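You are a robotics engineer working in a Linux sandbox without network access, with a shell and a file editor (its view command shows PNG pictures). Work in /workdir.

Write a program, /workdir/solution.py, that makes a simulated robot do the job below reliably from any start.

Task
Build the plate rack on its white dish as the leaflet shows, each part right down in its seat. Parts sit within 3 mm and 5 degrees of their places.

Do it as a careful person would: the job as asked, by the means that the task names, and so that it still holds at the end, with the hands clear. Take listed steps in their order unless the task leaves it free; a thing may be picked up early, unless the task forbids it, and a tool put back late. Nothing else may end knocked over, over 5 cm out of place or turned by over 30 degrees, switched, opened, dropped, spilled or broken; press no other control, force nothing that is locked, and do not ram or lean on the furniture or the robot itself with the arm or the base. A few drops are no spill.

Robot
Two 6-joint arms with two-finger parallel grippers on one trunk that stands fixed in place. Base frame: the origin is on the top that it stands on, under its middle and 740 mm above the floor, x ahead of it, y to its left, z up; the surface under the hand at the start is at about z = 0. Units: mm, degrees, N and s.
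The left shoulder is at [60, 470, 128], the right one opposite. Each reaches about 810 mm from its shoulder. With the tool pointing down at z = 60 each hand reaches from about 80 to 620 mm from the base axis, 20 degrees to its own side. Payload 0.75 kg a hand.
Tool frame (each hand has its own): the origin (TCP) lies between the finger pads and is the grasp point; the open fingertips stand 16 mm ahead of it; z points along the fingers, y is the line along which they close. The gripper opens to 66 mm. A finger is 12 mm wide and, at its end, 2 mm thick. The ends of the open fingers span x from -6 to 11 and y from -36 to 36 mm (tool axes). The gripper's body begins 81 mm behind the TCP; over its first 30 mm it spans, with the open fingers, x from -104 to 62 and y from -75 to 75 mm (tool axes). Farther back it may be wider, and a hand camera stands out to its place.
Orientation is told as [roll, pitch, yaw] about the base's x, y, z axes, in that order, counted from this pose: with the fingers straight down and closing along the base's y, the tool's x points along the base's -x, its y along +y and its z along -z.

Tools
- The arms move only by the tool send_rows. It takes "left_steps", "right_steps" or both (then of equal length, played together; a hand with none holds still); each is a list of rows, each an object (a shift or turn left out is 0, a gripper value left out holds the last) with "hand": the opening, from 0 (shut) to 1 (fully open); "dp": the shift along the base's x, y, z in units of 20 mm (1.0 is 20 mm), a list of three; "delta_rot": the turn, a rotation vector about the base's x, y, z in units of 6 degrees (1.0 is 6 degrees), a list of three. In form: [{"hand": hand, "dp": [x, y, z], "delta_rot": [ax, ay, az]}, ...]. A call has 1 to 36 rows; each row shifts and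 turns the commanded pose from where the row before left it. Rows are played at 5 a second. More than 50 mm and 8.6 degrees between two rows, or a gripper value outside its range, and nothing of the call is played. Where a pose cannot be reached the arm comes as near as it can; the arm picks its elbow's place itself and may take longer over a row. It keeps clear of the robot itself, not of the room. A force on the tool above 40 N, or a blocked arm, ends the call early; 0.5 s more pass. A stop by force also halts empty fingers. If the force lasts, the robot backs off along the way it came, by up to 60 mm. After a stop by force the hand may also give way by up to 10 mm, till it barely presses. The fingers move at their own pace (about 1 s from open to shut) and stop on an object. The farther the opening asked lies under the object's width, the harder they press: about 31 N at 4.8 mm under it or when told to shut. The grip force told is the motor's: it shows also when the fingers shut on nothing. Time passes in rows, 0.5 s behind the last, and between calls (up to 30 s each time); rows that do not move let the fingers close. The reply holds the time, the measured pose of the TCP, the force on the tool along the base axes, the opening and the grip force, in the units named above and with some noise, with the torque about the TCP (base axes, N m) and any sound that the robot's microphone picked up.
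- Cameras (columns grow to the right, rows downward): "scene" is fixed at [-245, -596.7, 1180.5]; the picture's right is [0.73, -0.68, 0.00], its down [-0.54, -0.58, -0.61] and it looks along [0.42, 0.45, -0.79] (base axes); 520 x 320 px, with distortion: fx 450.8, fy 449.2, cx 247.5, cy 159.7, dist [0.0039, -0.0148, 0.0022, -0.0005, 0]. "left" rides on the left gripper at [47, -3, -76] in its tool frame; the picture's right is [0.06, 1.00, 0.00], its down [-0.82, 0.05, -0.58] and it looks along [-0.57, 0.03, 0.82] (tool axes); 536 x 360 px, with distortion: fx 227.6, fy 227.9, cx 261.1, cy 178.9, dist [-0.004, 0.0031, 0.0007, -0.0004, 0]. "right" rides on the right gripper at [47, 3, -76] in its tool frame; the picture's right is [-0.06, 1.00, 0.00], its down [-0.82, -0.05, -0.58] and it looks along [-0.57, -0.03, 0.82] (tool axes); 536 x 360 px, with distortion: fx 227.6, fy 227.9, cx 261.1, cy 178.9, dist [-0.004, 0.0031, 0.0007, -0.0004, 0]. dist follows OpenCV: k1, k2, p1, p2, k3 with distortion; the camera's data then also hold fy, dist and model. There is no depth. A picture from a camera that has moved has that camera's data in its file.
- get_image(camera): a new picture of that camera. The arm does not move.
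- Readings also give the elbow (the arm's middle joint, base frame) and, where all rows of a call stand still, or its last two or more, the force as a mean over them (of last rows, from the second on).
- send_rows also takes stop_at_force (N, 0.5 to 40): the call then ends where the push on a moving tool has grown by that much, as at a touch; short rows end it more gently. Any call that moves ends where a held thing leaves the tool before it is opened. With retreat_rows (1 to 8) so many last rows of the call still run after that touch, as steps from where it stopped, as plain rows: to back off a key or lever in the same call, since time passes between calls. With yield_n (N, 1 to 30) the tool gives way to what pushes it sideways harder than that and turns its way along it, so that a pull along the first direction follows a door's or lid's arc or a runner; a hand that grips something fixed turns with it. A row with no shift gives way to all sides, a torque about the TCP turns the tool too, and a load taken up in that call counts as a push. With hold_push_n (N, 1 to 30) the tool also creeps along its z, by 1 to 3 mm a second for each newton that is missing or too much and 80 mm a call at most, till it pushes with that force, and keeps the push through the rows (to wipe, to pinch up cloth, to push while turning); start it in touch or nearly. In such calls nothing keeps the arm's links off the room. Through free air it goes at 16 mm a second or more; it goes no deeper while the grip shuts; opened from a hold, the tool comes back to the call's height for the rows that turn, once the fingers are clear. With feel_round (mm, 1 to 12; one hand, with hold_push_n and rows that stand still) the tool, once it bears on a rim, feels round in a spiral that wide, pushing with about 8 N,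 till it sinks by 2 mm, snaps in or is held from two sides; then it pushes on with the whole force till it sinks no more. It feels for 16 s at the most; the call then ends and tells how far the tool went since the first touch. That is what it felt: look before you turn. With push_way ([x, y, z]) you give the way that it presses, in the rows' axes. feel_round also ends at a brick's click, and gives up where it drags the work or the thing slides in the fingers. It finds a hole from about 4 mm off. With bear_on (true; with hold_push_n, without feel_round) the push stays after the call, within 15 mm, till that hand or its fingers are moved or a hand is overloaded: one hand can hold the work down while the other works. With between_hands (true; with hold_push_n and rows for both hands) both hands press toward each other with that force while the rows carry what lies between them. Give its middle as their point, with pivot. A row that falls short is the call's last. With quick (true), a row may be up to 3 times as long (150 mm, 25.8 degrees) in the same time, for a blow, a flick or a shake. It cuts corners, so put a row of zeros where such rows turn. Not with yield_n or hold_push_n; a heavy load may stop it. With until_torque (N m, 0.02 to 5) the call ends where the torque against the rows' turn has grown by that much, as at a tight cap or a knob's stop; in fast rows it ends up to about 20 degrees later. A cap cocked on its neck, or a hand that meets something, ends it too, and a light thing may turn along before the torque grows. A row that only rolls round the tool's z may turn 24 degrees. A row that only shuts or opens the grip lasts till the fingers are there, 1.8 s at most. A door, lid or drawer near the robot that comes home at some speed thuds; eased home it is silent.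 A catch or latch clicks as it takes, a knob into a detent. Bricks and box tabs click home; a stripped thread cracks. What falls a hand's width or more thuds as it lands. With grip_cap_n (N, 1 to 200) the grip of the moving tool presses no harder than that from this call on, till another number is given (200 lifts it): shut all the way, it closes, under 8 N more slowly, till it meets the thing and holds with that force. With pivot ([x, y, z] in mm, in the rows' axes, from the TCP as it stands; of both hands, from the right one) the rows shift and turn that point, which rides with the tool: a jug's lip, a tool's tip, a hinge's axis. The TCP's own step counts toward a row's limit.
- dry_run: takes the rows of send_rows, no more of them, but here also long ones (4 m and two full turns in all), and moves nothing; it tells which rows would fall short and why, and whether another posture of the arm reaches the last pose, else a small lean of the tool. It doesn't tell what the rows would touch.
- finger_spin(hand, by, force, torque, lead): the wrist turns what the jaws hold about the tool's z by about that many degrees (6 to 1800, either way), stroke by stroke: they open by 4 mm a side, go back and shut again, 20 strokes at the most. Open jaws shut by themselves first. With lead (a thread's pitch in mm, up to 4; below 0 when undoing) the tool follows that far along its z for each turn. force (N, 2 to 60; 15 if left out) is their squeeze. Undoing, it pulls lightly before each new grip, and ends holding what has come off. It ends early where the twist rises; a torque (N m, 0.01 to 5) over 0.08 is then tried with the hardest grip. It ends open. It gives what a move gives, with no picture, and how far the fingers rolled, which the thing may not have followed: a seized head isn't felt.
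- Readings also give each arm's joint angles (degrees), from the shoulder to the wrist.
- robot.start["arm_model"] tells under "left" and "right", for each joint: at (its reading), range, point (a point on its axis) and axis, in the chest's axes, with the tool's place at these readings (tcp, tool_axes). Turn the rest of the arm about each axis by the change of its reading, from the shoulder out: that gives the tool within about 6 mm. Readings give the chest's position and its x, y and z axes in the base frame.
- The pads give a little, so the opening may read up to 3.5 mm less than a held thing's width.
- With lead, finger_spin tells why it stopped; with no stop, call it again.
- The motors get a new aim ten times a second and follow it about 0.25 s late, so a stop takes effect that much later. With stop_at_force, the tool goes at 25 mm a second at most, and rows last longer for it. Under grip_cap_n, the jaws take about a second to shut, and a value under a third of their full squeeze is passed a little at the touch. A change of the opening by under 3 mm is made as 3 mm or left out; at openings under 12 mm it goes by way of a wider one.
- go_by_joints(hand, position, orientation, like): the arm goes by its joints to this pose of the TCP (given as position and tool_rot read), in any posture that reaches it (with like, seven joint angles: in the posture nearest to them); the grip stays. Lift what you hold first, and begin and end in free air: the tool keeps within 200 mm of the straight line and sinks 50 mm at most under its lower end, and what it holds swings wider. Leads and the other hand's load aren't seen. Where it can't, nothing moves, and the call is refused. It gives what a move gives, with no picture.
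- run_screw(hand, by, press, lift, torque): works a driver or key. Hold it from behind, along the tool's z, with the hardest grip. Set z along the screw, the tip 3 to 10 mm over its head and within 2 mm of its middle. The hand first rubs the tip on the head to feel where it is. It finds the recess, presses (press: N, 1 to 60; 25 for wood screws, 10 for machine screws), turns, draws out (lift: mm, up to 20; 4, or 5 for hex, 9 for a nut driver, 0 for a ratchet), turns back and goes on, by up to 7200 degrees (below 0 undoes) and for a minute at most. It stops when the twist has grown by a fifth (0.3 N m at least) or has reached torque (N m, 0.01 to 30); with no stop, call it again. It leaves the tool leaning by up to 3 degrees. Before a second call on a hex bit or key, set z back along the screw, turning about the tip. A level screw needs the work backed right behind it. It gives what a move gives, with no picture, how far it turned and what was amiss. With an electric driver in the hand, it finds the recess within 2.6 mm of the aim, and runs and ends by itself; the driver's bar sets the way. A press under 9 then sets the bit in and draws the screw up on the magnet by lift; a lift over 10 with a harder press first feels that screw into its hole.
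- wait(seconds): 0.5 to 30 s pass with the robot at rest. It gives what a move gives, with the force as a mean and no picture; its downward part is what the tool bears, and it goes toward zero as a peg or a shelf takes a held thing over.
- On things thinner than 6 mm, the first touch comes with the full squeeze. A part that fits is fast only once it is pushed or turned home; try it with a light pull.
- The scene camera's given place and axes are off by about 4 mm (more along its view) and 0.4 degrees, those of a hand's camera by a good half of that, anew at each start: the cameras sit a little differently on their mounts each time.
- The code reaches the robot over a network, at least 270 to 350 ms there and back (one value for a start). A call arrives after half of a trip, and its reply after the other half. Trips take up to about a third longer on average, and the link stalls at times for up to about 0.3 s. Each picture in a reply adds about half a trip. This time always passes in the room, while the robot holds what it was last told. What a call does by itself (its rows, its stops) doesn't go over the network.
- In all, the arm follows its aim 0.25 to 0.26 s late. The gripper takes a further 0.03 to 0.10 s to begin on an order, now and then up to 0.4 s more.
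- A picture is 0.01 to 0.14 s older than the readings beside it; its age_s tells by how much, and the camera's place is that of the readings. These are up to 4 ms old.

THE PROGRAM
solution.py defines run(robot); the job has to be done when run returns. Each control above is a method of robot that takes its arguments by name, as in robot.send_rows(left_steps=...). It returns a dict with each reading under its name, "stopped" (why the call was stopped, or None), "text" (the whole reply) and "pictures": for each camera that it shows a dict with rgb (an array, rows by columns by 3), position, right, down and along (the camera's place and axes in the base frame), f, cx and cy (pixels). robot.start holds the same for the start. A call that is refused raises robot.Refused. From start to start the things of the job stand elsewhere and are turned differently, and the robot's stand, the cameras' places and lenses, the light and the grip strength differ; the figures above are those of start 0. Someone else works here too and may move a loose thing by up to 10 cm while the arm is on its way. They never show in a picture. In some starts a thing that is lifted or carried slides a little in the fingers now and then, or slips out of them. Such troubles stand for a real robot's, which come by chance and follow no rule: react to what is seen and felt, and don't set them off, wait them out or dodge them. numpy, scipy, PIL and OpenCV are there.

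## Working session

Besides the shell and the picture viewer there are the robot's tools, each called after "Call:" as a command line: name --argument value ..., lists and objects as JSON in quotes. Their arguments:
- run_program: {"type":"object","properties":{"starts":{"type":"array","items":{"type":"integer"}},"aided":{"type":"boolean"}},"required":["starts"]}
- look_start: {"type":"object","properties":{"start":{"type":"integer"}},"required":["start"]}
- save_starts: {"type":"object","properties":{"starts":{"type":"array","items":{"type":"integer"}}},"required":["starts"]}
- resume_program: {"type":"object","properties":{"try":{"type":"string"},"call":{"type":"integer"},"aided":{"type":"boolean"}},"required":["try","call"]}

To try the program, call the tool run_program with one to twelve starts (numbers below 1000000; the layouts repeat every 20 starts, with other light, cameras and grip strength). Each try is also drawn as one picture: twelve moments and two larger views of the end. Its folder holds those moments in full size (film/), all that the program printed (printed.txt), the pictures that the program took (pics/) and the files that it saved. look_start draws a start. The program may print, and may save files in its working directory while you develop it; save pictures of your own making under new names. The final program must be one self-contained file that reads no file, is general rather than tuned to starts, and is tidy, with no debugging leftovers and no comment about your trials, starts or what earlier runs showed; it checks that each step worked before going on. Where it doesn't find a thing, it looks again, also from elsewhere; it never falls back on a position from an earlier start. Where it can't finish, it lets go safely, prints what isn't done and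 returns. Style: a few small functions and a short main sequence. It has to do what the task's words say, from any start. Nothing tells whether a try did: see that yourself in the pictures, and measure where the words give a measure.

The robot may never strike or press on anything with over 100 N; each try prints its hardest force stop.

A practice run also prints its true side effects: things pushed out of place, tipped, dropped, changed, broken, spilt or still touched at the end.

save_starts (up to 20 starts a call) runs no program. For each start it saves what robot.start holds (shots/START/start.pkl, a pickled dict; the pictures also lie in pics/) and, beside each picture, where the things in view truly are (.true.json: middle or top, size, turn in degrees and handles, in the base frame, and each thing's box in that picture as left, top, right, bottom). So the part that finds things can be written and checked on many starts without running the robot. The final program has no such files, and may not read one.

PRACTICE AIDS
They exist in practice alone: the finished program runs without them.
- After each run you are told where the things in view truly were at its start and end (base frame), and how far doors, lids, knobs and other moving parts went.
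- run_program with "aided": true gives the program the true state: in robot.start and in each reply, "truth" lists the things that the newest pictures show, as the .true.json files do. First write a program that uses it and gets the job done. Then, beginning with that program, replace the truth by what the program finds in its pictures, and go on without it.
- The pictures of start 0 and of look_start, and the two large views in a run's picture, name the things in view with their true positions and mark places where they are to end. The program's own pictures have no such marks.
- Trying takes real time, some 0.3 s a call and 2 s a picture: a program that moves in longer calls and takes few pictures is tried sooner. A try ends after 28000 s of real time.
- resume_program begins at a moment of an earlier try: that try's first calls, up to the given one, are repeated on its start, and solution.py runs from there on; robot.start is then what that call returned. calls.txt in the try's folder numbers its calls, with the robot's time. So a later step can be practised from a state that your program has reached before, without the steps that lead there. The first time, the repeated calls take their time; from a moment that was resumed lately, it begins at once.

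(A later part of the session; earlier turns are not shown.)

```bash
cd /workdir; cat src/da_seats* src/e_scene*
```

```text
# ---------------------------------------------------------------- seats and grips

SLENDER = ("hoop", "peg", "divider")
WEIGHTS = dict(bar=0.08, rail=0.09, hoop=0.06, peg=0.01, cup=0.08, divider=0.02)
FEET = {kind: np.array([(-x, 0, 0), (x, 0, 0)], float)
        for kind, x in dict(bar=95, rail=100, hoop=46, peg=0, cup=65, divider=24.5).items()}


@lru_cache
def turns_of(kind):
    """The turns that leave a part as it was."""
    flips = [at()] + [at(z=SHAPES[kind].size[2], roll=180)] * (kind in ("peg", "divider"))
    return [flip @ at(yaw=yaw) for flip in flips for yaw in range(0, 360, 45 if kind == "peg" else 180)]


def upright(kind, T):
    return max((T @ turn)[2, 2] for turn in turns_of(kind)) > 0.9


class Seat:
    """Where a part can be set: its x axis runs between two points of what bears it, and it sinks in so deep."""

    def __init__(self, kind, depth, *ends, offset=np.eye(4)):
        self.kind, self.depth, self.ends, self.offset = kind, depth, ends, offset
        self.part, self.setbacks = None, 0

    @classmethod
    def on(cls, fixture, kind, depth, offset):
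        return cls(kind, depth, (fixture, (-1, 0, 0)), (fixture, (1, 0, 0)), offset=offset)

    def bearers(self):
        return [bearer.part if isinstance(bearer, Seat) else bearer for bearer, _ in self.ends]

    def place(self):
        a, b = (apply(bearer.T, np.array(point)) for bearer, (_, point) in zip(self.bearers(), self.ends))
        return at(*(a + b) / 2, yaw=np.degrees(np.arctan2(*(b - a)[1::-1]))) @ self.offset

    def overlook(self):
        """The height from which the camera sees this seat past a held part."""
        return self.depth + 22 if self.kind in SLENDER else 85

    def fixture(self):
        bearer = self.bearers()[0]
        return bearer.seat.fixture() if bearer.seat else bearer

    def turn_for(self, part):
        """Of the ways round that a part can have in this seat, the nearest to the one that it has now."""
        return min(turns_of(self.kind), key=lambda turn: np.linalg.norm((self.place() @ turn - part.world())[:3, :3]))

    def miss(self, part):
        """How far a part's feet and middle are beside and above their places in this seat, at the most."""
        points = np.vstack([FEET[self.kind], part.shape.size * (0, 0, 0.5)])
        offsets = apply(part.world(), points) - apply(self.place() @ self.turn_for(part), points)
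        return np.linalg.norm(offsets[:, :2], axis=1).max(), offsets[:, 2].max()

    def check(self):
        """Frees the seat and raises Trouble unless its part has been seen to sit well."""
        part, (beside, above) = self.part, self.miss(self.part)
        LOG('  check', self.kind, round(beside, 1), round(above, 1), self.part.hits, 'lean', round(np.degrees(np.arccos(min(1, abs(part.T[2, 2])))), 1))
        lean, slack = np.degrees(np.arccos(min(1, abs(part.T[2, 2])))), 0.4 * self.setbacks
        if not part.hits or max(beside, above) > 2.8 + slack or lean > (1.5 if self.kind == "hoop" else 4) + slack:
            part.unseat()
            raise Trouble(f"the {self.kind} is {max(beside, above):.1f} mm and {lean:.1f} degrees off its seat"
                          if part.hits else f"the {self.kind} is not seen in its seat")


def rack_seats(dish):
    """All seats in the leaflet's order; like parts go from the far side of the arm that sets them."""
    bars = [Seat.on(dish, "bar", 8, at(0, y, DISH_FLOOR)) for y in BAR_FRAMES]
    rails = [Seat("rail", 24, *[(bar, (x, 0, 16)) for bar in bars]) for x in (-BAR_NOTCH, BAR_NOTCH)]
    hoops = [Seat("hoop", 20.5, *[(rail, (x, 0, 15.5)) for rail in rails]) for x in RAIL_HOLES]
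    pegs = [Seat("peg", 20, *[(bar, (x + side, 0, 20)) for side in (-1, 1)])
            for bar in bars[::-1] for x in (BAR_HOLE, -BAR_HOLE)]
    cup = Seat.on(dish, "cup", 8, at(0, CUP_FRAME, DISH_FLOOR))
    divider = Seat("divider", 81.5, (cup, (0, -25, 3.5)), (cup, (0, 25, 3.5)))
    return bars + rails + hoops + pegs + [cup, divider]


Grip = namedtuple("Grip", "tool width for_fallen", defaults=[False])


def upright_grips(width, height, shifts, leans):
    return [Grip(pointing_down(x, 0, height, pitch=lean), width) for x in shifts for lean in leans]


def lying_grips(kind, lie, width, spots, leans):
    """Grips for a fallen part that lean toward +x of its resting place, so that the hand can stand it up."""
    return [Grip(inv(lie @ resting(kind, 90)) @ at(*spot, pitch=lean) @ pointing_down(yaw=yaw), width, True)
            for spot in spots for lean in leans for yaw in (180, 0)]


def turning_grips(kind, shift):
    """Grips for a block on its side or upside down, this far off its middle, to stand it on its end."""
    _, width, tall = SHAPES[kind].size
    spot = inv(resting(kind, 180)) @ at(shift, 0, tall - 11, pitch=30)
    upside_down = [Grip(spot @ pointing_down(yaw=yaw), width, True) for yaw in (180, 0)]
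    on_its_side = [lying_grips(kind, at(yaw=yaw), tall, [(shift + 5, 0, 22.5)], [30]) for yaw in (0, 180)]
    return upside_down + (sum(on_its_side, []) if tall < FULL_OPENING else [])


TOP_AHEAD = at(yaw=90)
GRIPS = {
    "bar": upright_grips(18, 29, (0, -20, 20), (-10, -20, -30)) + upright_grips(18, 39, (0, -20, 20), [-20])
    + upright_grips(18, 29, [0], [30]) + turning_grips("bar", 64),
    "rail": upright_grips(16, 24, (0, -25), (-20, -30, -40)) + upright_grips(16, 34, (0, -25), [-30])
    + upright_grips(16, 24, [0], [30]) + turning_grips("rail", 60),
    "hoop": [Grip(pointing_down(0, 0, 96, roll=-25) @ at(z=-10), 5.8)]
    + lying_grips("hoop", TOP_AHEAD, 5.8, [(32, -46, 14), (32, 46, 14)], (35, 45)),
    "peg": upright_grips(10, 82, [0], (-10, 0, -20)) + lying_grips("peg", TOP_AHEAD, 10, [(32, 0, 14)], (35, 45)),
    "cup": [Grip(pointing_down(x, y, 76), 2.75) for x in (-22, 22) for y in (-26.6, 26.6)]
    + upright_grips(56, 64, [0], (0, -35, 35)) + turning_grips("cup", 30)
    + lying_grips("cup", TOP_AHEAD, 2.75, [(39, -63.6, 32), (39, 63.6, 32)], [45]),
    "divider": upright_grips(4, 91, [0], (0, -15)) + lying_grips("divider", TOP_AHEAD, 49, [(35, 0, 14)], (35, 45)),
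}


# ---------------------------------------------------------------- what is known of the scene

GOOD_MATCH = 0.2
LEAST_EVIDENCE = {"hoop": 15, "peg": 12, "divider": 12, "divider stand": 25}
FIXTURES = ["dish", *STANDS]
OUT_OF_THE_WAY = at(z=-1000)


class Thing:
    """A part or a fixture; its pose T is in the base frame, or in the tool frame of the arm that holds it."""

    def __init__(self, kind, slot):
        self.kind, self.shape, self.slot = kind, SHAPES[kind], slot
        self.T, self.holder, self.seat, self.lost = OUT_OF_THE_WAY @ at(300), None, None, True
        self.hits, self.samples, self.matched = 0, 0, False

    def world(self):
        return self.holder.tool() @ self.T if self.holder else self.T

    def twists(self, size):
        """How the thing moves with each number of the filter's state."""
        matrix = self.holder.twists(self.holder.q, size) if self.holder else np.zeros((6, size))
        matrix[:, self.slot] += adjoint(self.world())
        return matrix

    def doubt(self, amount):
        """The covariance of a slip between the fingers, a lean in the seat or a shift on the table, of about 1 mm."""
        if self.holder:
            slide, roll = (0.15 * amount, max(amount, 0.7)) if self.kind == "hoop" else (amount, 0.2 * amount)
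            return spread((amount, 0.1 * amount, slide), (roll, 1.5 * amount, 0.2 * amount), inv(self.T) @ PADS)
        if self.kind in SLENDER and self.T[2, 2] > 0.9:
            return spread(amount / 4, amount * np.array([0.8, 0.4, 0.2]))
        middle = pose(self.shape.size * (0, 0, 0.5), self.T[:3, :3].T)
        return spread(amount * np.array([1, 1, 0.3]), amount * np.array([0.3, 0.3, 1]), middle)

    def overlaps(self, shape, T):
        return (box_distance(apply(inv(self.world()) @ T, shape.edges[:, :3]), self.shape.boxes) < 2).mean() > 0.3

    def correct(self, change):
        if not self.lost:
            self.T = self.T @ pose_of(change)

    def unseat(self):
        if self.seat:
            self.seat.part, self.seat = None, None

    def lose(self):
        self.unseat()
        self.lost = True


class Scene:
    """The Kalman filter over both arms' errors and all things' poses."""

    def __init__(self, robot, kinds):
        self.arms = [Arm(robot, side, slice(36 * k, 36 * k + 36)) for k, side in enumerate(("left", "right"))]
        self.things = [Thing(kind, slice(72 + 6 * k, 78 + 6 * k)) for k, kind in enumerate(kinds)]
        self.dish, self.size = self.things[0], 72 + 6 * len(kinds)
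        self.cov = np.diag(np.r_[np.tile(ARM_DOUBT.ravel(), 2), np.ones(6 * len(kinds))] ** 2)
        self.rack, self.stands, self.board = rack_seats(self.dish), [], OUT_OF_THE_WAY
        for stand in self.things:
            kind, depth, places = STANDS.get(stand.kind, (None, 0, []))
            for part, place in zip([part for part in self.things if part.kind == kind], places):
                part.seat = Seat.on(stand, kind, depth, place)
                part.seat.part = part
                self.stands.append(part.seat)

    def known(self, *but):
        return [thing for thing in self.things if not thing.lost and thing not in but]

    def borne_by(self, fixture):
        """The parts that sit in a fixture, or in those parts, from the lowest up."""
        return [seat.part for seat in self.stands + self.rack if seat.part and seat.fixture() is fixture]

    def lose_if_gone(self, fixture):
        """Raises Trouble if the last picture should have shown much of a fixture and its parts, but did not."""
        group = [fixture] + self.borne_by(fixture)
        if sum(thing.samples * (-2 if thing.matched else 1) for thing in group) > 100:
            for thing in group:
                thing.lost = True
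            raise Trouble(f"the {fixture.kind} is not seen where it was")

    def seats(self, kind):
        return [seat for seat in self.stands + self.rack if seat.kind == kind and None not in seat.bearers()]

    def put(self, thing, T, doubt, moves_with=None, holder=None):
        """Gives a thing a new pose, whose error is that of another thing plus a doubt."""
        link = adjoint(inv(T)) @ moves_with.twists(self.size) if moves_with else np.zeros((6, self.size))
        rows = link @ self.cov
        self.cov[thing.slot], self.cov[:, thing.slot] = rows, rows.T
        self.cov[thing.slot, thing.slot] = rows @ link.T + doubt
        thing.T, thing.holder, thing.lost, thing.hits = T, holder, False, 0

    def put_in(self, part, seat):
        """Takes a part to be in this seat, with all the play that it has there."""
        height, lean = (0.2, (2, 1, 0.4)) if part.kind in SLENDER else (0.8, 0.3)
        self.put(part, seat.place(), spread((0.7, 0.6, height), lean), seat.bearers()[0])
        seat.part, part.seat = part, seat

    def loosen(self, thing, amount):
        self.cov[thing.slot, thing.slot] += thing.doubt(amount)
        thing.hits = 0

    def drift(self, arm, keep, scale=1.0):
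        """Lets the part of an arm's error that its model doesn't explain fade to this share, and adds a new one."""
        numbers = np.arange(self.size)[arm.slot].reshape(6, 6)[DRIFT]
        arm.error[DRIFT] *= keep
        self.cov[numbers] *= keep
        self.cov[:, numbers] *= keep
        self.cov[numbers, numbers] += (1 - keep ** 2) * (scale * ARM_DOUBT[DRIFT]) ** 2

    def seen_moving(self, view, things):
        """How things seem to move in a view, each in its own frame, with each number of the state."""
        camera = view.arm.twists(view.q, self.size, camera=True)
        return np.vstack([adjoint(inv(thing.world())) @ (thing.twists(self.size) - camera) for thing in things])

    def fuse(self, H, prior, twist, information):
        """Spreads a fitted twist, which had this prior covariance, over the whole state."""
        gain = self.cov @ H.T
        change = gain @ np.linalg.solve(prior, twist)
        self.cov -= gain @ np.linalg.solve(np.eye(len(prior)) + information @ prior, information) @ gain.T
        self.cov = (self.cov + self.cov.T) / 2
        for member in self.arms + self.things:
            member.correct(change[member.slot])

    def placed(self, view, things):
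        into_camera = inv(view.camera())
        return [(thing.shape, into_camera @ thing.world()) for thing in things]

    def samples_in(self, view, thing):
        return len(visible_edges(view, *self.placed(view, [thing])[0], self.placed(view, self.known(thing)))[0])

    def update(self, view, group, least=GOOD_MATCH):
        """Corrects the state by those of these things that match the picture; False if none does."""
        if not group:
            return False
        H = self.seen_moving(view, group)
        prior = H @ self.cov @ H.T + np.kron(np.eye(len(group)), spread(0.12, 0.06))
        twist, information, grades, _ = match(view, self.placed(view, group), prior,
                                              self.placed(view, self.known(*group)))
        if grades.min() < least:
            return self.update(view, [thing for thing, value in zip(group, grades) if value >= least], least)
        self.fuse(H, prior, twist, information)
        for thing in group:
            thing.hits, thing.matched = thing.hits + 1, True
        return True

    def observe(self, view, things):
        """Takes in a picture: first the things that are well known, all together, then each of the others."""
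        arm, told = view.arm, view.arm.chain(view.q)[0]
        way = np.linalg.norm(step_between(arm.last_seen_from, told) * (1, 1, 1, 200, 200, 200))
        arm.last_seen_from = told
        self.drift(arm, np.exp(-(way + 1) / 100))
        for thing in things:
            thing.matched, thing.samples = False, self.samples_in(view, thing)
        things = sorted([thing for thing in things if thing.samples >= 12], key=lambda thing: -thing.samples)
        steady = [thing for thing in things if thing.hits >= 2 and not thing.holder]
        if not self.update(view, steady) and sum(thing.samples for thing in steady) > 100:
            self.drift(arm, 0, 4)
            self.update(view, steady, 1.3 * GOOD_MATCH)
        for thing in things:
            if thing not in steady:
                self.update(view, [thing])

    def tried(self, view, thing, T, doubt, shape=None):
        """Fits a thing to a picture from a guess, and changes nothing; gives the evidence for it and its pose."""
        twist, _, grades, counts = match(view, [(shape or thing.shape, inv(view.camera()) @ T)], doubt,
                                         self.placed(view, self.known(thing)))
        return (grades[0] - GOOD_MATCH) * counts[0], T @ pose_of(twist)

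    def follow_slip(self, view, part):
        """Tries out ways for a held part to have slid, turned or rolled, and enters one that fits clearly better."""
        pads, now = part.holder.tool() @ PADS, part.world()
        down = unit(pads[2, :3] * (-1, 0, -1))
        gain, slips = 1.35, [at(*depth * down, pitch=turn) for depth, turn in product((0, 9, 18), (-12, 0, 12))]
        if part.kind == "hoop":
            gain, slips = 1.1, slips[:3] + [at(roll=turn) for turn in (-12, -8, -4, 4, 8, 12)]
        fits = [self.tried(view, part, pads @ slip @ inv(pads) @ now, part.doubt(2.5)) for slip in slips]
        merit, T = max([(0, now)] + [fit for fit in fits if (fit[1] @ inv(now) @ pads - pads)[2, 3] < 2], key=first)
        play = spread((0.7, 0.3, 0.7), (0.6, 1, 0.6), inv(part.T) @ PADS)
        if merit > gain * (max(self.tried(view, part, now, play)[0], 0) + 1.8):
            self.put(part, inv(part.holder.tool()) @ T, part.doubt(1.5), holder=part.holder)

    def guesses(self, view, thing, shape, attitudes):
        """Where a picture seems to show a thing, apart from the known ones: score, pose and view."""
        hulls = [apply(T, np.array(list(product(*box)))) for other, T in self.placed(view, self.known(thing))
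                 for box in other.boxes]
        free = view.free_of([hull for hull in hulls if hull[:, 2].min() > 20], 2)
        return [(*guess, view) for attitude in attitudes for guess in likely_poses(view, shape, attitude, free)]

    def detect(self, thing, views, attitudes, places=()):
        """Searches pictures for a thing at these places and wherever it may rest, and enters it if it is found."""
        shape = thing.shape
        for part in self.borne_by(thing):
            shape = shape.plus(part.shape, inv(thing.T) @ part.seat.place())
        guesses = [guess for view in views for guess in self.guesses(view, thing, shape, attitudes)]
        guesses = sorted(guesses, key=first, reverse=True)[:10] + list(product([0], places, views))
        rivals = self.known(thing, *[bearer for seat in self.seats(thing.kind) for bearer in seat.bearers()])
        best = (LEAST_EVIDENCE.get(thing.kind, 40), None, None)
        for _, T, view in guesses:
            merit, T = self.tried(view, thing, T, spread(4, (4, 4, 3), pose((0, 0, 0), T[:3, :3].T)), shape)
            if merit > 0 and not any(other.overlaps(shape, T) for other in rivals):
                merit += sum(self.tried(other, thing, T, spread(4, 1.5), shape)[0] for other in views if other is not view)
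                LOG('  guess', thing.kind, round(_, 2), round(merit), T)
                best = max(best, (merit, T, view), key=first)
        if best[2]:
            self.adopt(thing, *best[1:], views)
        return best[2] is not None

    def adopt(self, thing, T, view, views):
        """Enters a thing that seems to be at T in one view, and refines its pose by all the views."""
        if thing.kind not in FIXTURES:
            self.put(thing, T, spread(30, 10))
        elif thing.lost:
            level = at(*T[:2, 3], BOARD_TOP, yaw=np.degrees(np.arctan2(T[1, 0], T[0, 0])))
            self.put(thing, level, spread((30, 30, 0.2), (0.03, 0.03, 8)))
        H, noise = self.seen_moving(view, [thing]), spread(3, 1.5)
        prior = H @ self.cov @ H.T
        self.fuse(H, prior, prior @ np.linalg.solve(prior + noise, twist_of(inv(thing.T) @ T)), np.linalg.inv(noise))
        for other in sorted(views, key=lambda other: (other is not view, -self.samples_in(other, thing))):
            self.observe(other, [thing])
```

```bash
cd /workdir; cat src/f_moves*
```

```text
# ---------------------------------------------------------------- moving about and looking

PARKED = (200, 400, 280, 0, 10, 0)
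LOOKOUTS = [(300, 100, 220, 0, 20, 0), (280, 320, 240, 0, 18, 0), (470, 320, 220, 0, 20, 0),
            (470, 160, 175, 0, 0, -90), (470, 400, 220, 0, 10, -90), (290, 420, 230, 0, 15, -90)]
RACK_LOOKOUTS = [(300, 100, 220, 0, 20, 0), (270, 10, 220, 0, 15, 0)]


def on_board(x, y):
    """Whether points are over the board, whose frame is that of the dish as it first stands on it."""
    return (abs(x - 40) <= 160) & (abs(y) <= 430)


def furniture_points():
    """Points on the leaning leaflet, and 5 mm under the tops of dish, board and table, in the board's frame."""
    x, y = np.mgrid[-250:381:10, -600:601:10].reshape(2, -1)
    outside = np.maximum(abs(x) - 105, abs(y) - 175)
    tops = np.select([outside < 0, outside < 10, on_board(x, y)], [DISH_FLOOR, 14, 0], -BOARD_TOP)
    along, up = np.mgrid[-210:221:10, -16:320:10].reshape(2, -1)
    return np.vstack([np.c_[x, y, tops - 5], np.c_[229 + 0.6 * up, along, up]])


FURNITURE = furniture_points()


def obstacles(scene, *but):
    """Points on the furniture and on all things, also on those that were not where they had last been seen."""
    things = [thing for thing in scene.things if not thing.holder and thing not in (scene.dish, *but)]
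    return np.vstack([apply(scene.board, FURNITURE)] + [apply(thing.T, thing.shape.edges[::2, :3]) for thing in things])


def clearance(points, tool, opening, held=None):
    """How near the points come to the hand at this pose and to what it holds; 30 if all are farther off."""
    nearest = 30.0
    for T, boxes in [(tool, hand_boxes(opening))] + ([(tool @ held.T, held.shape.boxes)] if held else []):
        local = apply(inv(T), points)
        near = ((local > boxes[:, :, 0].min(axis=0) - 30) & (local < boxes[:, :, 1].max(axis=0) + 30)).all(axis=1)
        nearest = min(nearest, box_distance(local[near], boxes).min(initial=30))
    return nearest


def joint_path(arm, *stops):
    """Readings from each stop to the next, one a row, at an easy pace."""
    path = []
    for a, b in zip(stops, stops[1:]):
        step = step_between(arm.chain(a)[0], arm.chain(b)[0])
        rows = max(np.linalg.norm(step[:3]) / 24, np.degrees(np.linalg.norm(step[3:])) / 5,
                   np.degrees(np.abs(b - a).max()) / 5)
        path += [a + part * (b - a) for part in eased(int(rows) + 3)] if rows > 0.05 else [b]
    return path


def lifted(arm, q, height):
    """The readings for the tool straight above where it is at q: at this height, or as near as the arm can go."""
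    T = arm.tool(q)
    solutions = (arm.solve(raised(T, lift), 0, q) for lift in np.arange(height - T[2, 3], 0, -15))
    return next((higher for higher in solutions if higher is not None), q)


def travel(scene, arm, goal, lowest=0):
    """Goes up, across and down to the goal, only as high as is needed to stay clear of everything."""
    end, points, best = arm.solve(goal, margin=0), obstacles(scene), (-1, [])
    if end is None:
        raise Trouble(f"the {arm.side} arm cannot reach that place")
    for height in np.arange(max(lowest, min(arm.tool()[2, 3], goal[2, 3])), 400, 20):
        stops = [lifted(arm, arm.q, height), lifted(arm, end, height)]
        if arm.tool(sum(stops) / 2)[2, 3] < height - 30:
            stops.insert(1, lifted(arm, sum(stops) / 2, height))
        room = min(clearance(points, arm.tool(q), arm.opening, arm.held) for q in joint_path(arm, *stops))
        if room > best[0] + 1:
            best = (room, stops)
        if room > 20:
            break
    LOG('  travel room', round(best[0]), 'height', round(height), len(best[1]))
    if best[0] < 4:
        raise Trouble(f"there is no free way for the {arm.side} arm")
    arm.follow(joint_path(arm, arm.q, *best[1], end))


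def on_side(arm, x, y, z, roll, pitch, yaw):
    """A tool pose that is given for the left arm, mirrored for the right one."""
    side = 1 if arm.side == "left" else -1
    return pointing_down(x, side * y, z, side * roll, pitch, side * yaw)


def park(scene, arm):
    goal = on_side(arm, *PARKED)
    if np.linalg.norm(arm.tool()[:3, 3] - goal[:3, 3]) > 60:
        travel(scene, arm, goal, 200)


def make_way(scene, arm):
    """Gets the other arm out of this one's way."""
    for other in scene.arms:
        if other is not arm:
            park(scene, other)


def lookouts(arms, places):
    return [(arm, on_side(arm, *place)) for arm in arms for place in places]


def views_from(scene, spots):
    """Takes in a picture from each of these (arm, tool pose) that is free and within reach."""
    views = []
    for arm, goal in spots:
        if arm.solve(goal, margin=0) is not None and clearance(obstacles(scene), goal, FULL_OPENING) > 20:
            make_way(scene, arm)
            travel(scene, arm, goal, 190)
            views.append(arm.picture())
            scene.observe(views[-1], scene.known())
    return views


def find(scene, thing, views=(), arms=()):
    """Searches these pictures for a thing, then new ones from other places, the nearest to its last place first."""
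    spots = sorted(lookouts(arms or scene.arms, LOOKOUTS), key=lambda spot: np.linalg.norm((spot[1] - thing.T)[:2, 3]))
    spots = [(arm, at(*RANDOM.uniform(-25, 25, 2)) @ goal) for arm, goal in spots * 3]
    places = [thing.T] + [seat.place() for seat in scene.seats(thing.kind) if not seat.part]
    places = [T for T in places if T[2, 3] > -20]
    lies = [raised(resting(thing.kind, *lie), z) for lie in LIES.get(thing.kind, []) for z in (BOARD_TOP, 0)]
    while not (scene.detect(thing, views, lies[:1] or [at(z=BOARD_TOP)], places) or scene.detect(thing, views, lies[1:])):
        if not spots:
            raise Impasse(f"the {thing.kind} is not found")
        views, spots = views_from(scene, spots[:4]), spots[4:]
    for part in scene.borne_by(thing):
        scene.put_in(part, part.seat)


def survey(scene):
    """Finds the dish with each arm, then the stands with their parts, then the loose parts."""
    views = views_from(scene, lookouts(scene.arms, LOOKOUTS))
    for arm in scene.arms:
        find(scene, scene.dish, [view for view in views if view.arm is arm], [arm])
    scene.board = scene.dish.T
    for thing in scene.things:
        if thing.lost:
            find(scene, thing, views)
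    for view in views:
        scene.observe(view, [seat.part for seat in scene.stands])


def look(scene, arm, part, shift):
    """Takes in a picture, which has to show a part that may have shifted by about this much, or else its seat."""
    if part.holder and arm.opening < EMPTY:
        raise Trouble(f"the {part.kind} has left the fingers")
    view = arm.picture()
    if part.holder:
        scene.follow_slip(view, part)
    scene.loosen(part, shift)
    scene.observe(view, scene.known())
    if not any(thing.matched for thing in [part] + (part.seat.bearers() if part.seat else [])):
        scene.loosen(part, 5)
        if not scene.update(view, [part], 1.2 * GOOD_MATCH):
            if part.seat:
                scene.lose_if_gone(part.seat.fixture())
            if not part.holder:
                part.lose()
            raise Trouble(f"the {part.kind} is not seen where it should be")
```

```bash
cd /workdir; cat src/g_skills*
```

```text
# ---------------------------------------------------------------- choosing a move

Move = namedtuple("Move", "arm part take_turn grip seat set_turn")


def withdrawal(shape, in_hand):
    """How far the tool has to go back for its fingertips to be clear of a part that is at this pose in it."""
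    points = apply(in_hand, shape.edges[:, :3])
    return 28 - points[abs(points[:, 0]) < 20, 2].min(initial=10)


def roomiest(points, tool, width):
    """The most room that the fingers can have round this width and among these points, and the opening for it."""
    return max((min((opening - width) / 2, *(clearance(points, tool @ at(z=-back), opening) for back in (0, 20))),
                opening) for opening in np.minimum(width + np.array([16, 12, 8]), FULL_OPENING))


def easiest_turn(arm, kind, T, grip, points, lift):
    """The cost and the turn for gripping a part that is at T; the cost is infinite if there is no way."""
    best, back = (np.inf, None), at(z=-withdrawal(SHAPES[kind], inv(grip.tool)) - 20)
    for turn in turns_of(kind):
        tool = T @ turn @ grip.tool
        q = arm.solve(tool) if tool[2, 2] < -0.42 else None
        if q is not None and all(arm.solve(away, seed=q) is not None for away in (raised(tool, lift), tool @ back)):
            room = roomiest(points, tool, grip.width)[0]
            if room > 1.5:
                best = min(best, (0.7 * (8 - room) + 0.5 * abs(q[5]) + abs(q[3]) + 4 * max(0, 1 - q[2]), turn), key=first)
    return best


def plan(scene, parts, seat, source=None):
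    """The easiest move that brings one of these parts from its place, or from a source seat, into the seat."""
    best, kind = (np.inf, None), seat.kind
    for (rank, grip), arm in product(enumerate(GRIPS[kind]), scene.arms):
        cost = 0.5 * rank + seat.setbacks * RANDOM.random()
        if cost < best[0]:
            set_cost, set_turn = easiest_turn(arm, kind, seat.place(), grip, obstacles(scene, *parts), seat.overlook())
            for part in parts if cost + set_cost < best[0] else []:
                T = source.place() if source else part.T
                if not (grip.for_fallen and upright(kind, T)):
                    take_cost, take_turn = easiest_turn(arm, kind, T, grip, obstacles(scene, part), LIFT)
                    move = Move(arm, part, take_turn, grip, seat, set_turn)
                    best = min(best, (cost + set_cost + take_cost, move), key=first)
    return best[1]


def rests(scene, kind):
    """Free places on the board where a block can be stood, upright or on its end, for a new grip."""
    shape, points = SHAPES[kind], apply(inv(scene.board), obstacles(scene))
    for x, y, yaw in RANDOM.uniform((-100, -400, 0), (180, 400, 360), (0 if kind in SLENDER else 5000, 3)):
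        T = at(x, y, yaw=yaw) @ resting(kind, 0, RANDOM.choice([0, 90]))
        if (on_board(*apply(T, shape.edges[:, :3]).T[:2]).all()
                and box_distance(apply(inv(T), points[points[:, 2] > 0]), shape.boxes).min() > 45):
            yield Seat.on(scene.dish, kind, 0, inv(scene.dish.T) @ scene.board @ T)


def next_move(scene, seat):
    """A move into this seat; or else to a halfway place from where there is one; or else a quarter turn upright."""
    done = scene.rack[:scene.rack.index(seat)]
    parts = [part for part in scene.known() if part.kind == seat.kind and part.seat not in done]
    parts = [part for part in parts if not part.seat and np.linalg.norm((part.T - seat.place())[:2, 3]) < 70] or parts
    move, righting = plan(scene, parts, seat), None
    if move:
        return move
    free = [other for other in scene.seats(seat.kind)[::-1] if not other.part and other is not seat]
    for halfway in chain(free, islice(rests(scene, seat.kind), 200)):
        move = plan(scene, parts, halfway)
        if move and plan(scene, [move.part], seat, halfway):
            return move
        if move and halfway.place()[2, 2] > move.part.T[2, 2] + 0.5:
            righting = move
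    if not righting:
        raise Trouble(f"no arm can bring a {seat.kind} to its seat")
    return righting


# ---------------------------------------------------------------- taking and setting parts

LIFT = 48
NUDGES = [(0, 0), (0, 0), (0, 1.2), (0, -1.2), (1.5, 0.6), (-1.5, -0.6), (1.5, -1.2), (-1.5, 1.2)]


def approach(scene, move):
    """Brings the open fingers round a part, by sight."""
    arm, part, hold = move.arm, move.part, move.take_turn @ move.grip.tool
    clear = withdrawal(part.shape, inv(hold))
    make_way(scene, arm)
    arm.set_opening(FULL_OPENING)
    travel(scene, arm, part.T @ hold @ at(z=-clear - 20))
    look(scene, arm, part, 0.7 if part.seat else 2)
    arm.move = move
    arm.set_opening(roomiest(obstacles(scene, part), part.T @ hold, move.grip.width)[1])
    for back in (clear, 0):
        arm.settle(part.T @ hold @ at(z=-back), within=1.3)
        look(scene, arm, part, 0.3)
    arm.settle(part.T @ hold, within=1.3)


def grasp(scene, move):
    """Shuts the fingers on a part, whose own frame is then turned to suit the grip, and notes where it was."""
    arm, part, grip = move.arm, move.part, move.grip
    arm.close()
    if arm.opening < EMPTY or abs(arm.opening - grip.width + 1.5) > 3:
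        raise Trouble(f"the fingers shut to {arm.opening} mm on the {part.kind}")
    misses = [(seat.depth, *seat.miss(part)) for seat in scene.seats(part.kind)]
    sunk = max([0] + [depth - above for depth, beside, above in misses if beside < 8])
    arm.origin = Seat.on(scene.dish, part.kind, sunk, inv(scene.dish.T) @ part.T @ move.take_turn)
    off = twist_of(inv(arm.tool()) @ part.T @ move.take_turn @ grip.tool) * (1, 0, 1, part.kind == "hoop", 1, 0)
    LOG('  grasp off', off[:3], np.degrees(off[3:]), 'op', arm.opening)
    part.unseat()
    scene.put(part, pose_of(off) @ inv(grip.tool), spread(0.5, 0.5, grip.tool), holder=arm)
    arm.held, arm.load = part, WEIGHTS[part.kind]


def lift(scene, arm):
    """Lifts the held part free and checks that it is still held well."""
    part = arm.held
    arm.slide(raised(arm.tool(), max(LIFT, arm.origin.depth + 20)), speed=6)
    look(scene, arm, part, 1.3)
    slip = twist_of(inv(PADS) @ part.T @ arm.move.grip.tool @ PADS)
    if np.linalg.norm(slip[:3]) > 10 or np.linalg.norm(slip[3:]) > np.radians(12):
        raise Trouble(f"the {part.kind} has slipped in the fingers")


def over(seat, turn, part, height, nudge=(0, 0)):
    """The tool pose that holds a part this high over its seat."""
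    return at(*nudge, height) @ seat.place() @ turn @ inv(part.T)


def line_up(scene, arm, seat, turn, nudge):
    """Brings the feet of the held part down to just over their places, by sight."""
    part = arm.held
    for height in (14, 8):
        arm.slide(over(seat, turn, part, seat.depth + height, nudge))
        look(scene, arm, part, 0.2)
    arm.sink_to(over(seat, turn, part, seat.depth + 4, nudge), apply(part.T, FEET[part.kind]))


def lower(arm, goal, force=np.inf):
    """Lowers the tool till it is at the goal, sinks no more or bears this force."""
    for _ in range(4):
        before = arm.tool()[2, 3]
        arm.slide(goal, speed=2.5)
        LOG('  lower', (arm.tool()[:3, 3] - goal[:3, 3]), arm.push)
        if arm.tool()[2, 3] - goal[2, 3] < 1.2 or before - arm.tool()[2, 3] < 0.8 or arm.push > force:
            return


def thread_in(arm, seat, turn, nudge):
    """Lowers a slender part in short steps, and no farther if its feet bear on the rim."""
    for depth in (2, 5.5, 9):
        arm.slide(over(seat, turn, arm.held, seat.depth - depth, nudge), speed=2.5)
        LOG('entered', depth, np.round(seat.miss(arm.held), 1), arm.push)
        if arm.push > 4:
            return
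    lower(arm, over(seat, turn, arm.held, 0.7), 5)


def press_in(arm, seat, turn):
    """Lowers a block, and feels for the way in as long as that gets it deeper."""
    part, above = arm.held, np.inf
    lower(arm, over(seat, turn, part, -2))
    while seat.depth and 3.5 < seat.miss(part)[1] < above - 2:
        above = seat.miss(part)[1]
        arm.feel_down()
        LOG('felt', np.round(seat.miss(part), 1))


def insert(scene, arm, seat, turn):
    """Brings the held part over a seat, lines it up by sight and lowers it in."""
    part = arm.held
    travel(scene, arm, over(seat, turn, part, seat.overlook()))
    look(scene, arm, part, 1)
    if seat in scene.rack:
        scene.lose_if_gone(scene.dish)
    if clearance(obstacles(scene), over(seat, turn, part, 0), arm.opening) < 0.5:
        raise Trouble(f"the {part.kind} is held so that the hand has no room at its seat")
    for nudge in NUDGES:
        line_up(scene, arm, seat, turn, nudge)
        if part.kind in SLENDER and seat.depth > 11:
            thread_in(arm, seat, turn, nudge)
        else:
            press_in(arm, seat, turn)
        look(scene, arm, part, 1)
        LOG('after lower', np.round(seat.miss(part), 1))
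        if seat.miss(part)[1] < max(5, seat.depth / 4):
            return
        arm.slide(raised(arm.tool(), max(5, seat.depth + 22 - seat.miss(part)[1])))
        scene.drift(arm, 0, 2.5)
        look(scene, arm, part, 1.5)
    raise Trouble(f"the {part.kind} does not go into its seat")


def cage(arm, seated):
    """Lets a hoop come to rest between barely open fingers, clear of the one that would tip it as they open."""
    arm.set_opening(9.0)
    for _ in range(5):
        aside = (inv(arm.tool()) @ seated @ PADS)[1, 3] + 0.6
        LOG('  cage', round(aside, 1), arm.opening)
        if abs(aside) < 0.8:
            break
        arm.slide(arm.tool() @ at(y=aside))
    arm.send([{}] * 3)


def let_go(scene, arm):
    """Opens the fingers as far as there is room, and backs away."""
    part, width = arm.move.part, arm.move.grip.width
    if arm.held:
        scene.put(part, part.world(), spread(1, 1), part)
    arm.held, arm.load, arm.move = None, 0.0, None
    arm.set_opening(roomiest(obstacles(scene, part), arm.tool(), width)[1])
    arm.slide(arm.tool() @ at(z=-withdrawal(part.shape, inv(arm.tool()) @ part.T) - 20))
    arm.set_opening(FULL_OPENING)


def carry_out(scene, move):
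    """Takes a part, sets it upright in its seat, lets go and looks whether it sits well."""
    arm, part, seat = move.arm, move.part, move.seat
    approach(scene, move)
    beside, above = seat.miss(part)
    grasp(scene, move)
    if beside > 6 or above > 3:
        lift(scene, arm)
        insert(scene, arm, seat, move.set_turn)
    seated = over(seat, seat.turn_for(part), part, 0)
    if part.kind == "hoop":
        cage(arm, seated)
    else:
        arm.settle(raised(seated, arm.tool()[2, 3] - seated[2, 3]), within=2.5)
    let_go(scene, arm)
    scene.put_in(part, seat)
    look(scene, arm, part, 0)
    if seat in scene.rack:
        seat.check()


def free_hand(scene, arm):
    """After a setback: puts back what is still held, or else lowers it till it touches, and lets go."""
    part = arm.move.part
    if arm.held:
        arm.close()
        try:
            if arm.opening >= EMPTY:
                insert(scene, arm, arm.origin, at())
        except Trouble:
            if arm.opening >= EMPTY:
                arm.touch_down(280, 4, 12)
    fell = arm.held and arm.opening < EMPTY
    try:
        let_go(scene, arm)
    finally:
        part.lose()
        part.T = OUT_OF_THE_WAY @ part.T if fell else part.T


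# ---------------------------------------------------------------- the job

THINGS = (["dish", "hoop stand", "peg stand", "cup"] + ["rail", "bar"] * 2 + ["divider stand", "divider"]
          + ["hoop"] * 6 + ["peg"] * 4)


def recover(scene):
    """Frees the hands, and looks for all parts whose place is no longer known."""
    for arm in scene.arms:
        if arm.move:
            free_hand(scene, arm)
    for thing in scene.things:
        if thing.lost:
            find(scene, thing)


def fill(scene, seat):
    """Makes moves till the seat has its part, trying anew after each setback."""
    for _ in range(10 - seat.setbacks):
        if seat.part:
            return
        try:
            recover(scene)
            carry_out(scene, next_move(scene, seat))
        except Trouble as trouble:
            print(f"Setback: {trouble}.")
            seat.setbacks += 1
    if not seat.part:
        raise Impasse(f"a {seat.kind} could not be set")


def inspect(scene):
    """Looks the rack over from both sides, and frees each seat whose slender part no longer sits well."""
    seats = [seat for seat in scene.rack if seat.part and seat.kind in SLENDER]
    for seat in seats:
        scene.put_in(seat.part, seat)
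    views_from(scene, lookouts(scene.arms, RACK_LOOKOUTS))
    for seat in seats:
        try:
            seat.check()
        except Trouble as trouble:
            print(f"Setback: {trouble}.")
            seat.setbacks += 1


def build(scene):
    """Fills the seats in the leaflet's order, with an inspection after each kind of slender part."""
    for kind in SLENDER:
        last = max(k for k, seat in enumerate(scene.rack) if seat.kind == kind)
        while not all(seat.part for seat in scene.rack[:last + 1]):
            for seat in scene.rack[:last + 1]:
                fill(scene, seat)
            inspect(scene)


def finish(scene):
    """Frees the hands, moves them clear and tells what isn't done."""
    for arm in sorted(scene.arms, key=lambda arm: not arm.move):
        try:
            if arm.move:
                free_hand(scene, arm)
            park(scene, arm)
        except Trouble as trouble:
            print(f"The {arm.side} arm is not parked: {trouble}.")
    undone = [seat.kind for seat in scene.rack if not seat.part or seat.part.lost or max(seat.miss(seat.part)) > 3]
    print("Not in its seat: " + ", ".join(undone) + "." if undone else "The rack is built.")


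def LOG(*a):
    pass


def run(robot):
    scene = Scene(robot, THINGS)
    try:
        survey(scene)
        build(scene)
    except (Trouble, Impasse, robot.Refused) as trouble:
        print(f"Giving up: {trouble}.")
    finish(scene)
```

```bash
cd /workdir; cat src/z_debug.py; cat lg.sh rc.py mont.py sub.py build.py; cat e7.py; cat runs/022_start53/printed.txt | tail -20
```

```text
import pickle, traceback, time, os, sys, json
np.set_printoptions(suppress=True, linewidth=220, precision=1)
import warnings; warnings.filterwarnings('ignore', 'Gimbal')
class Rec:
    def __init__(s, robot): s.r = robot; s.start = robot.start; s.Refused = robot.Refused; s.n = 0; s.log = []; s.truth = robot.start.get('truth'); s.clock = 0
    def __getattr__(s, name):
        f = getattr(s.r, name)
        def g(**kw):
            out = f(**kw); s.n += 1
            o = {k: v for k, v in out.items() if k not in ('pictures', 'text')}
            o['pictures'] = {c: {k: v for k, v in p.items() if k != 'rgb'} for c, p in out.get('pictures', {}).items()}
            if out.get('stopped') or 'sound' in out.get('text', '') or 'heard' in out.get('text', ''): LOG('!!', out.get('stopped'), [l for l in out['text'].splitlines() if 'sound' in l or 'heard' in l])
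            s.log.append((name, kw, o)); s.clock = out.get('clock', s.clock)
            if name == 'get_image': s.truth = out.get('truth')
            return out
        return g
    def __reduce__(s): return (dict, ())
import types
_m = types.ModuleType('prog'); sys.modules['prog'] = _m
for _c in (Scene, Thing, Arm, Shape, Seat, View, Grip, Move): _c.__module__ = 'prog'; setattr(_m, _c.__name__, _c)
REC = None; LF = None; DS = []
def LOG(*a):
    print('%4d %5.0f' % (REC.n, REC.clock), *[show(x) if getattr(x, 'shape', 0) == (4, 4) else x for x in a], file=LF, flush=True)
def show(T): return np.r_[T[:3, 3], Rotation.from_matrix(T[:3, :3]).as_euler('xyz', degrees=True)].round(1)
def overlay(scene, view, s=2):
    m = cv2.resize(np.clip(view.image ** .8 * 230, 0, 255).astype(np.uint8), None, fx=s, fy=s, interpolation=cv2.INTER_CUBIC)
    C = inv(view.camera()); placed = {t: (t.shape, C @ t.world()) for t in scene.known()}; out = {}
    for t in placed:
        e = visible_edges(view, *placed[t], [p for k, p in placed.items() if k is not t])
        if len(e[0]) < 1: continue
        off, su = edges_across(view, *e[:5], 3); q = (su * np.exp(-.5 * (off / .8) ** 2)).max(1); out[t] = (len(q), q.mean())
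        for (u, w), c in zip(e[0], q): cv2.circle(m, (int((u + .5) * s), int((w + .5) * s)), 1, (0, 255, 0) if c > .2 else (255, 0, 255), -1)
    return m, out
NAMES = dict(bar='cross bar', rail='long rail', hoop='plate hoop', peg='glass peg', cup='cutlery cup', divider='cup divider')
def true_of(scene, t):
    tr = REC.truth
    if not tr or t.kind not in NAMES: return ''
    tr = tr['things'] if isinstance(tr, dict) else tr
    D = at(305.5, 0, 16) @ inv(scene.dish.T); c = apply(D @ t.world(), t.shape.size * (0, 0, .5))
    c0 = [x for x in tr if x['name'] == NAMES[t.kind]]
    if not c0: return ''
    x = min(c0, key=lambda x: np.linalg.norm(c - x['centre']))
    return 'true %s yaw %s tilt %s err %s' % (np.array(x['centre']), x['yaw'], x['tilt'], (c - x['centre']).round(1))
LAST = []
_picture = Arm.picture
def _pic(arm): LAST[:] = [_picture(arm)]; return LAST[0]
Arm.picture = _pic
def report(scene, part=None, shift=0):
    v = LAST.pop(); arm = v.arm
    m, out = overlay(scene, v); cv2.putText(m, str(REC.n), (8, 30), 0, 1, (255, 255, 0), 2)
    cv2.imwrite('ov_%04d.jpg' % REC.n, m[:, :, ::-1], [1, 88])
    LOG('look', arm.side[0], show(arm.tool()), 'op', arm.opening, ' '.join('%s%s:%d/%.2f' % (t.kind[:3], '' if t.matched else '?', *x) for t, x in out.items() if x[0] > 40 or t is part))
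    if part: LOG('    ', part.kind, 'held' if part.holder else '', show(part.T), 'dish:', show(inv(scene.dish.T) @ part.world()), true_of(scene, part))
    DS.append(dict(n=REC.n, shift=shift, lens={k: x for k, x in v.lens.items() if k != 'rgb'}, side=arm.side, opening=arm.opening, tool=arm.tool(), mount=arm.mount(), white=arm.white,
                   things=[(t.kind, t.world(), t.holder is arm, t is part, t.matched) for t in scene.known()], truth=REC.truth))
_look = look
def look(scene, arm, part, shift):
    LAST.clear()
    try: return _look(scene, arm, part, shift)
    finally:
        if LAST: report(scene, part, shift)
_views_from = views_from
def views_from(scene, spots):
    out = []
    for spot in spots:
        LAST.clear(); out += _views_from(scene, [spot])
        if LAST and not scene.dish.lost: report(scene)
    return out
def logged(name):
    f = globals()[name]
    def g(*a, **k):
        LOG('>', name)
        try: return f(*a, **k)
        except Trouble as e: LOG('TROUBLE in', name, e); raise
    globals()[name] = g
for _n in ('approach', 'grasp', 'lift', 'insert', 'let_go', 'free_hand', 'find', 'inspect', 'next_move'): logged(_n)
_carry_out = carry_out
def carry_out(scene, move):
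    LOG('=== move', move.seat.kind, scene.rack.index(move.seat) if move.seat in scene.rack else show(move.seat.place()), move.arm.side, 'grip', [g is move.grip for g in GRIPS[move.seat.kind]].index(True))
    try: return _carry_out(scene, move)
    except Trouble as e: LOG('SETBACK', e); raise
_recover = recover
def recover(scene):
    if not any(a.move for a in scene.arms): pickle.dump(scene, open('snap_%04d.pkl' % REC.n, 'wb'))
    return _recover(scene)
_run = run
RESUME = None
def run(robot):
    global REC, LF
    REC = Rec(robot); LF = open('log.txt', 'w'); t0 = time.process_time()
    try:
        if RESUME:
            scene = pickle.load(open(RESUME, 'rb')); REC.n = int(RESUME[-8:-4])
            for a in scene.arms: a.robot = REC
            if not hasattr(scene, 'board'): scene.board = scene.dish.T
            for t in scene.things: t.shape = SHAPES[t.kind]
            for a in scene.arms: a.push = 0
            try: globals().get('experiment', build)(scene)
            except (Trouble, Impasse) as e: print('Giving up', e)
            finish(scene)
        else: _run(REC)
    except Exception as e:
        LOG(traceback.format_exc()); print('EXC', REC.n, repr(e))
    finally:
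        pickle.dump(REC.log, open('rec.pkl', 'wb')); pickle.dump(DS, open('ds.pkl', 'wb')); print('calls', REC.n, 'clock', REC.clock, 'cpu', round(time.process_time() - t0))
#!/bin/bash
# lg.sh run from to : compact log (S=1 shows settles, L=1 shows look scores)
grep -v -e '^  File' -e '^    ' runs/$1/log.txt | awk -v a=${2:-0} -v b=${3:-99999} '$1>=a && $1<=b' | { [ -n "$S" ] && cat || grep -v ' settle '; } | { [ -n "$L" ] && cat || sed -e 's/\( op [0-9.]*\) .*/\1/'; } | sed -e 's/  */ /g' -e 's/\[ /[/g' -e 's/; the commanded pose is now the measured one//' -e 's/the left tool went since the first touch//' -e "s/'hold_push_n': 9, 'push_way': .0, 0, -1., //" -e 's/^ //' -e 's/\. / /g' -e 's/\.\]/]/g' | awk '/ look /{if(p)print p; p=$0; next} {if(p && ($3 ~ /^(hoop|peg|bar|rail|cup|divider)$/)){$1="";$2="";print p $0; p=""} else {if(p)print p; p=""; print}} END{if(p)print p}' | cut -c1-${W:-210}
import pickle,sys,numpy as np
np.set_printoptions(suppress=True,linewidth=200,precision=1)
R=pickle.load(open(f'runs/{sys.argv[1]}/rec.pkl','rb'));off=int(sys.argv[4]) if len(sys.argv)>4 else 0
for n,(name,kw,o) in enumerate(R,1+off):
    if int(sys.argv[2])<=n<=int(sys.argv[3]) and name!='get_image':
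        s='left' if 'left_steps' in kw or kw.get('hand')=='left' else 'right';rows=kw.get(s+'_steps',[])
        print(n,name[:4],s[0],len(rows),'dp',sum(np.array(r.get('dp',[0,0,0]))*20. for r in rows),'dr',sum(np.array(r.get('delta_rot',[0,0,0]))*6. for r in rows),{k:v for k,v in kw.items() if 'steps' not in k} or '',[round(r['hand']*66) for r in rows if 'hand' in r][:1] or '','->',o[s+'_position'],o[s+'_tool_rot'],'F',o[s+'_ft_force'],o[s+'_opening'],o['clock'],o['stopped'] or '')
import sys,cv2,numpy as np
run=sys.argv[1];ims=[cv2.imread(f'/workdir/runs/{run}/ov_{int(n):04d}.jpg') for n in sys.argv[2:]]
k=2 if len(ims)<=4 else 3
ims+=[0*ims[0]]*(-len(ims)%k)
m=np.vstack([np.hstack(ims[i:i+k]) for i in range(0,len(ims),k)])
s=min(1,1500/m.shape[1]);cv2.imwrite('/workdir/v/m.jpg',cv2.resize(m,None,fx=s,fy=s,interpolation=cv2.INTER_AREA),[1,90])
import glob
def sub(*args,n=1):
    a,b=args[-2:]
    fs=[p for p in sorted(glob.glob('/workdir/src/*.py')) if a in open(p).read() and (len(args)==2 or p.split('/')[-1].startswith(args[0]+'_'))]
    assert len(fs)==1,(fs,a)
    s=open(fs[0]).read(); assert n!=1 or s.count(a)==1,('many',fs,a); open(fs[0],'w').write(s.replace(a,b))
import glob,sys
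parts=sorted(glob.glob('/workdir/src/[a-y]*_*.py'))
s=''.join(open(p).read() for p in parts).rstrip()+'\n'
open('/workdir/prog.py','w').write(s)
if len(sys.argv)>1:
    if sys.argv[1]=='debug': s+='\n\n'+open('/workdir/src/z_debug.py').read()
    if len(sys.argv)>2: s=s.replace('RESUME = None','RESUME = %r'%('/workdir/runs/%s/snap_%04d.pkl'%(sys.argv[2],int(sys.argv[3]))))
    open('/workdir/solution.py','w').write(s)
print(len(s.splitlines()),'lines')
from sub import sub
sub('''            if miss < within + 0.2 * tries:
                return
            self.slide(goal)
''','''            if miss < within + 0.1 * tries ** 2:
                return
            self.slide(goal)
''')
sub('''def views_from(scene, spots):''','''def glance(scene, arm):
    view = arm.picture()
    scene.observe(view, scene.known())
    return view


def views_from(scene, spots):''')
sub('''            views.append(arm.picture())
            scene.observe(views[-1], scene.known())
''','''            views.append(glance(scene, arm))
''')
sub('''    places = [thing.T] + [seat.place()''','''    near = [] if views else [glance(scene, arm) for arm in scene.arms]
    places = [thing.T] + [seat.place()''')
sub('''        views, spots = views_from(scene, spots[:4]), spots[4:]''','''        views, spots = near + views_from(scene, spots[:4]), spots[4:]''')
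sub('''np.mgrid[60:660:5,''','''np.mgrid[60:545:5,''')
Setback: the right arm was stopped: stopped in row 10 (right hand): the held thing left the tool; the commanded pose is now the measured one.
Setback: the right arm was stopped: stopped in row 7 (left hand): the arm was blocked (upper arm on something outside); the commanded pose is now the measured one.
Setback: the left arm was stopped: stopped in row 22 (left hand): the arm was blocked (upper arm on something outside); the commanded pose is now the measured one.
Giving up: the left arm was stopped: stopped in row 18 (left hand): the arm was blocked (upper arm on something outside); the commanded pose is now the measured one.
Not in its seat: cup, divider.
calls 563 clock 1323.1 cpu 244
```

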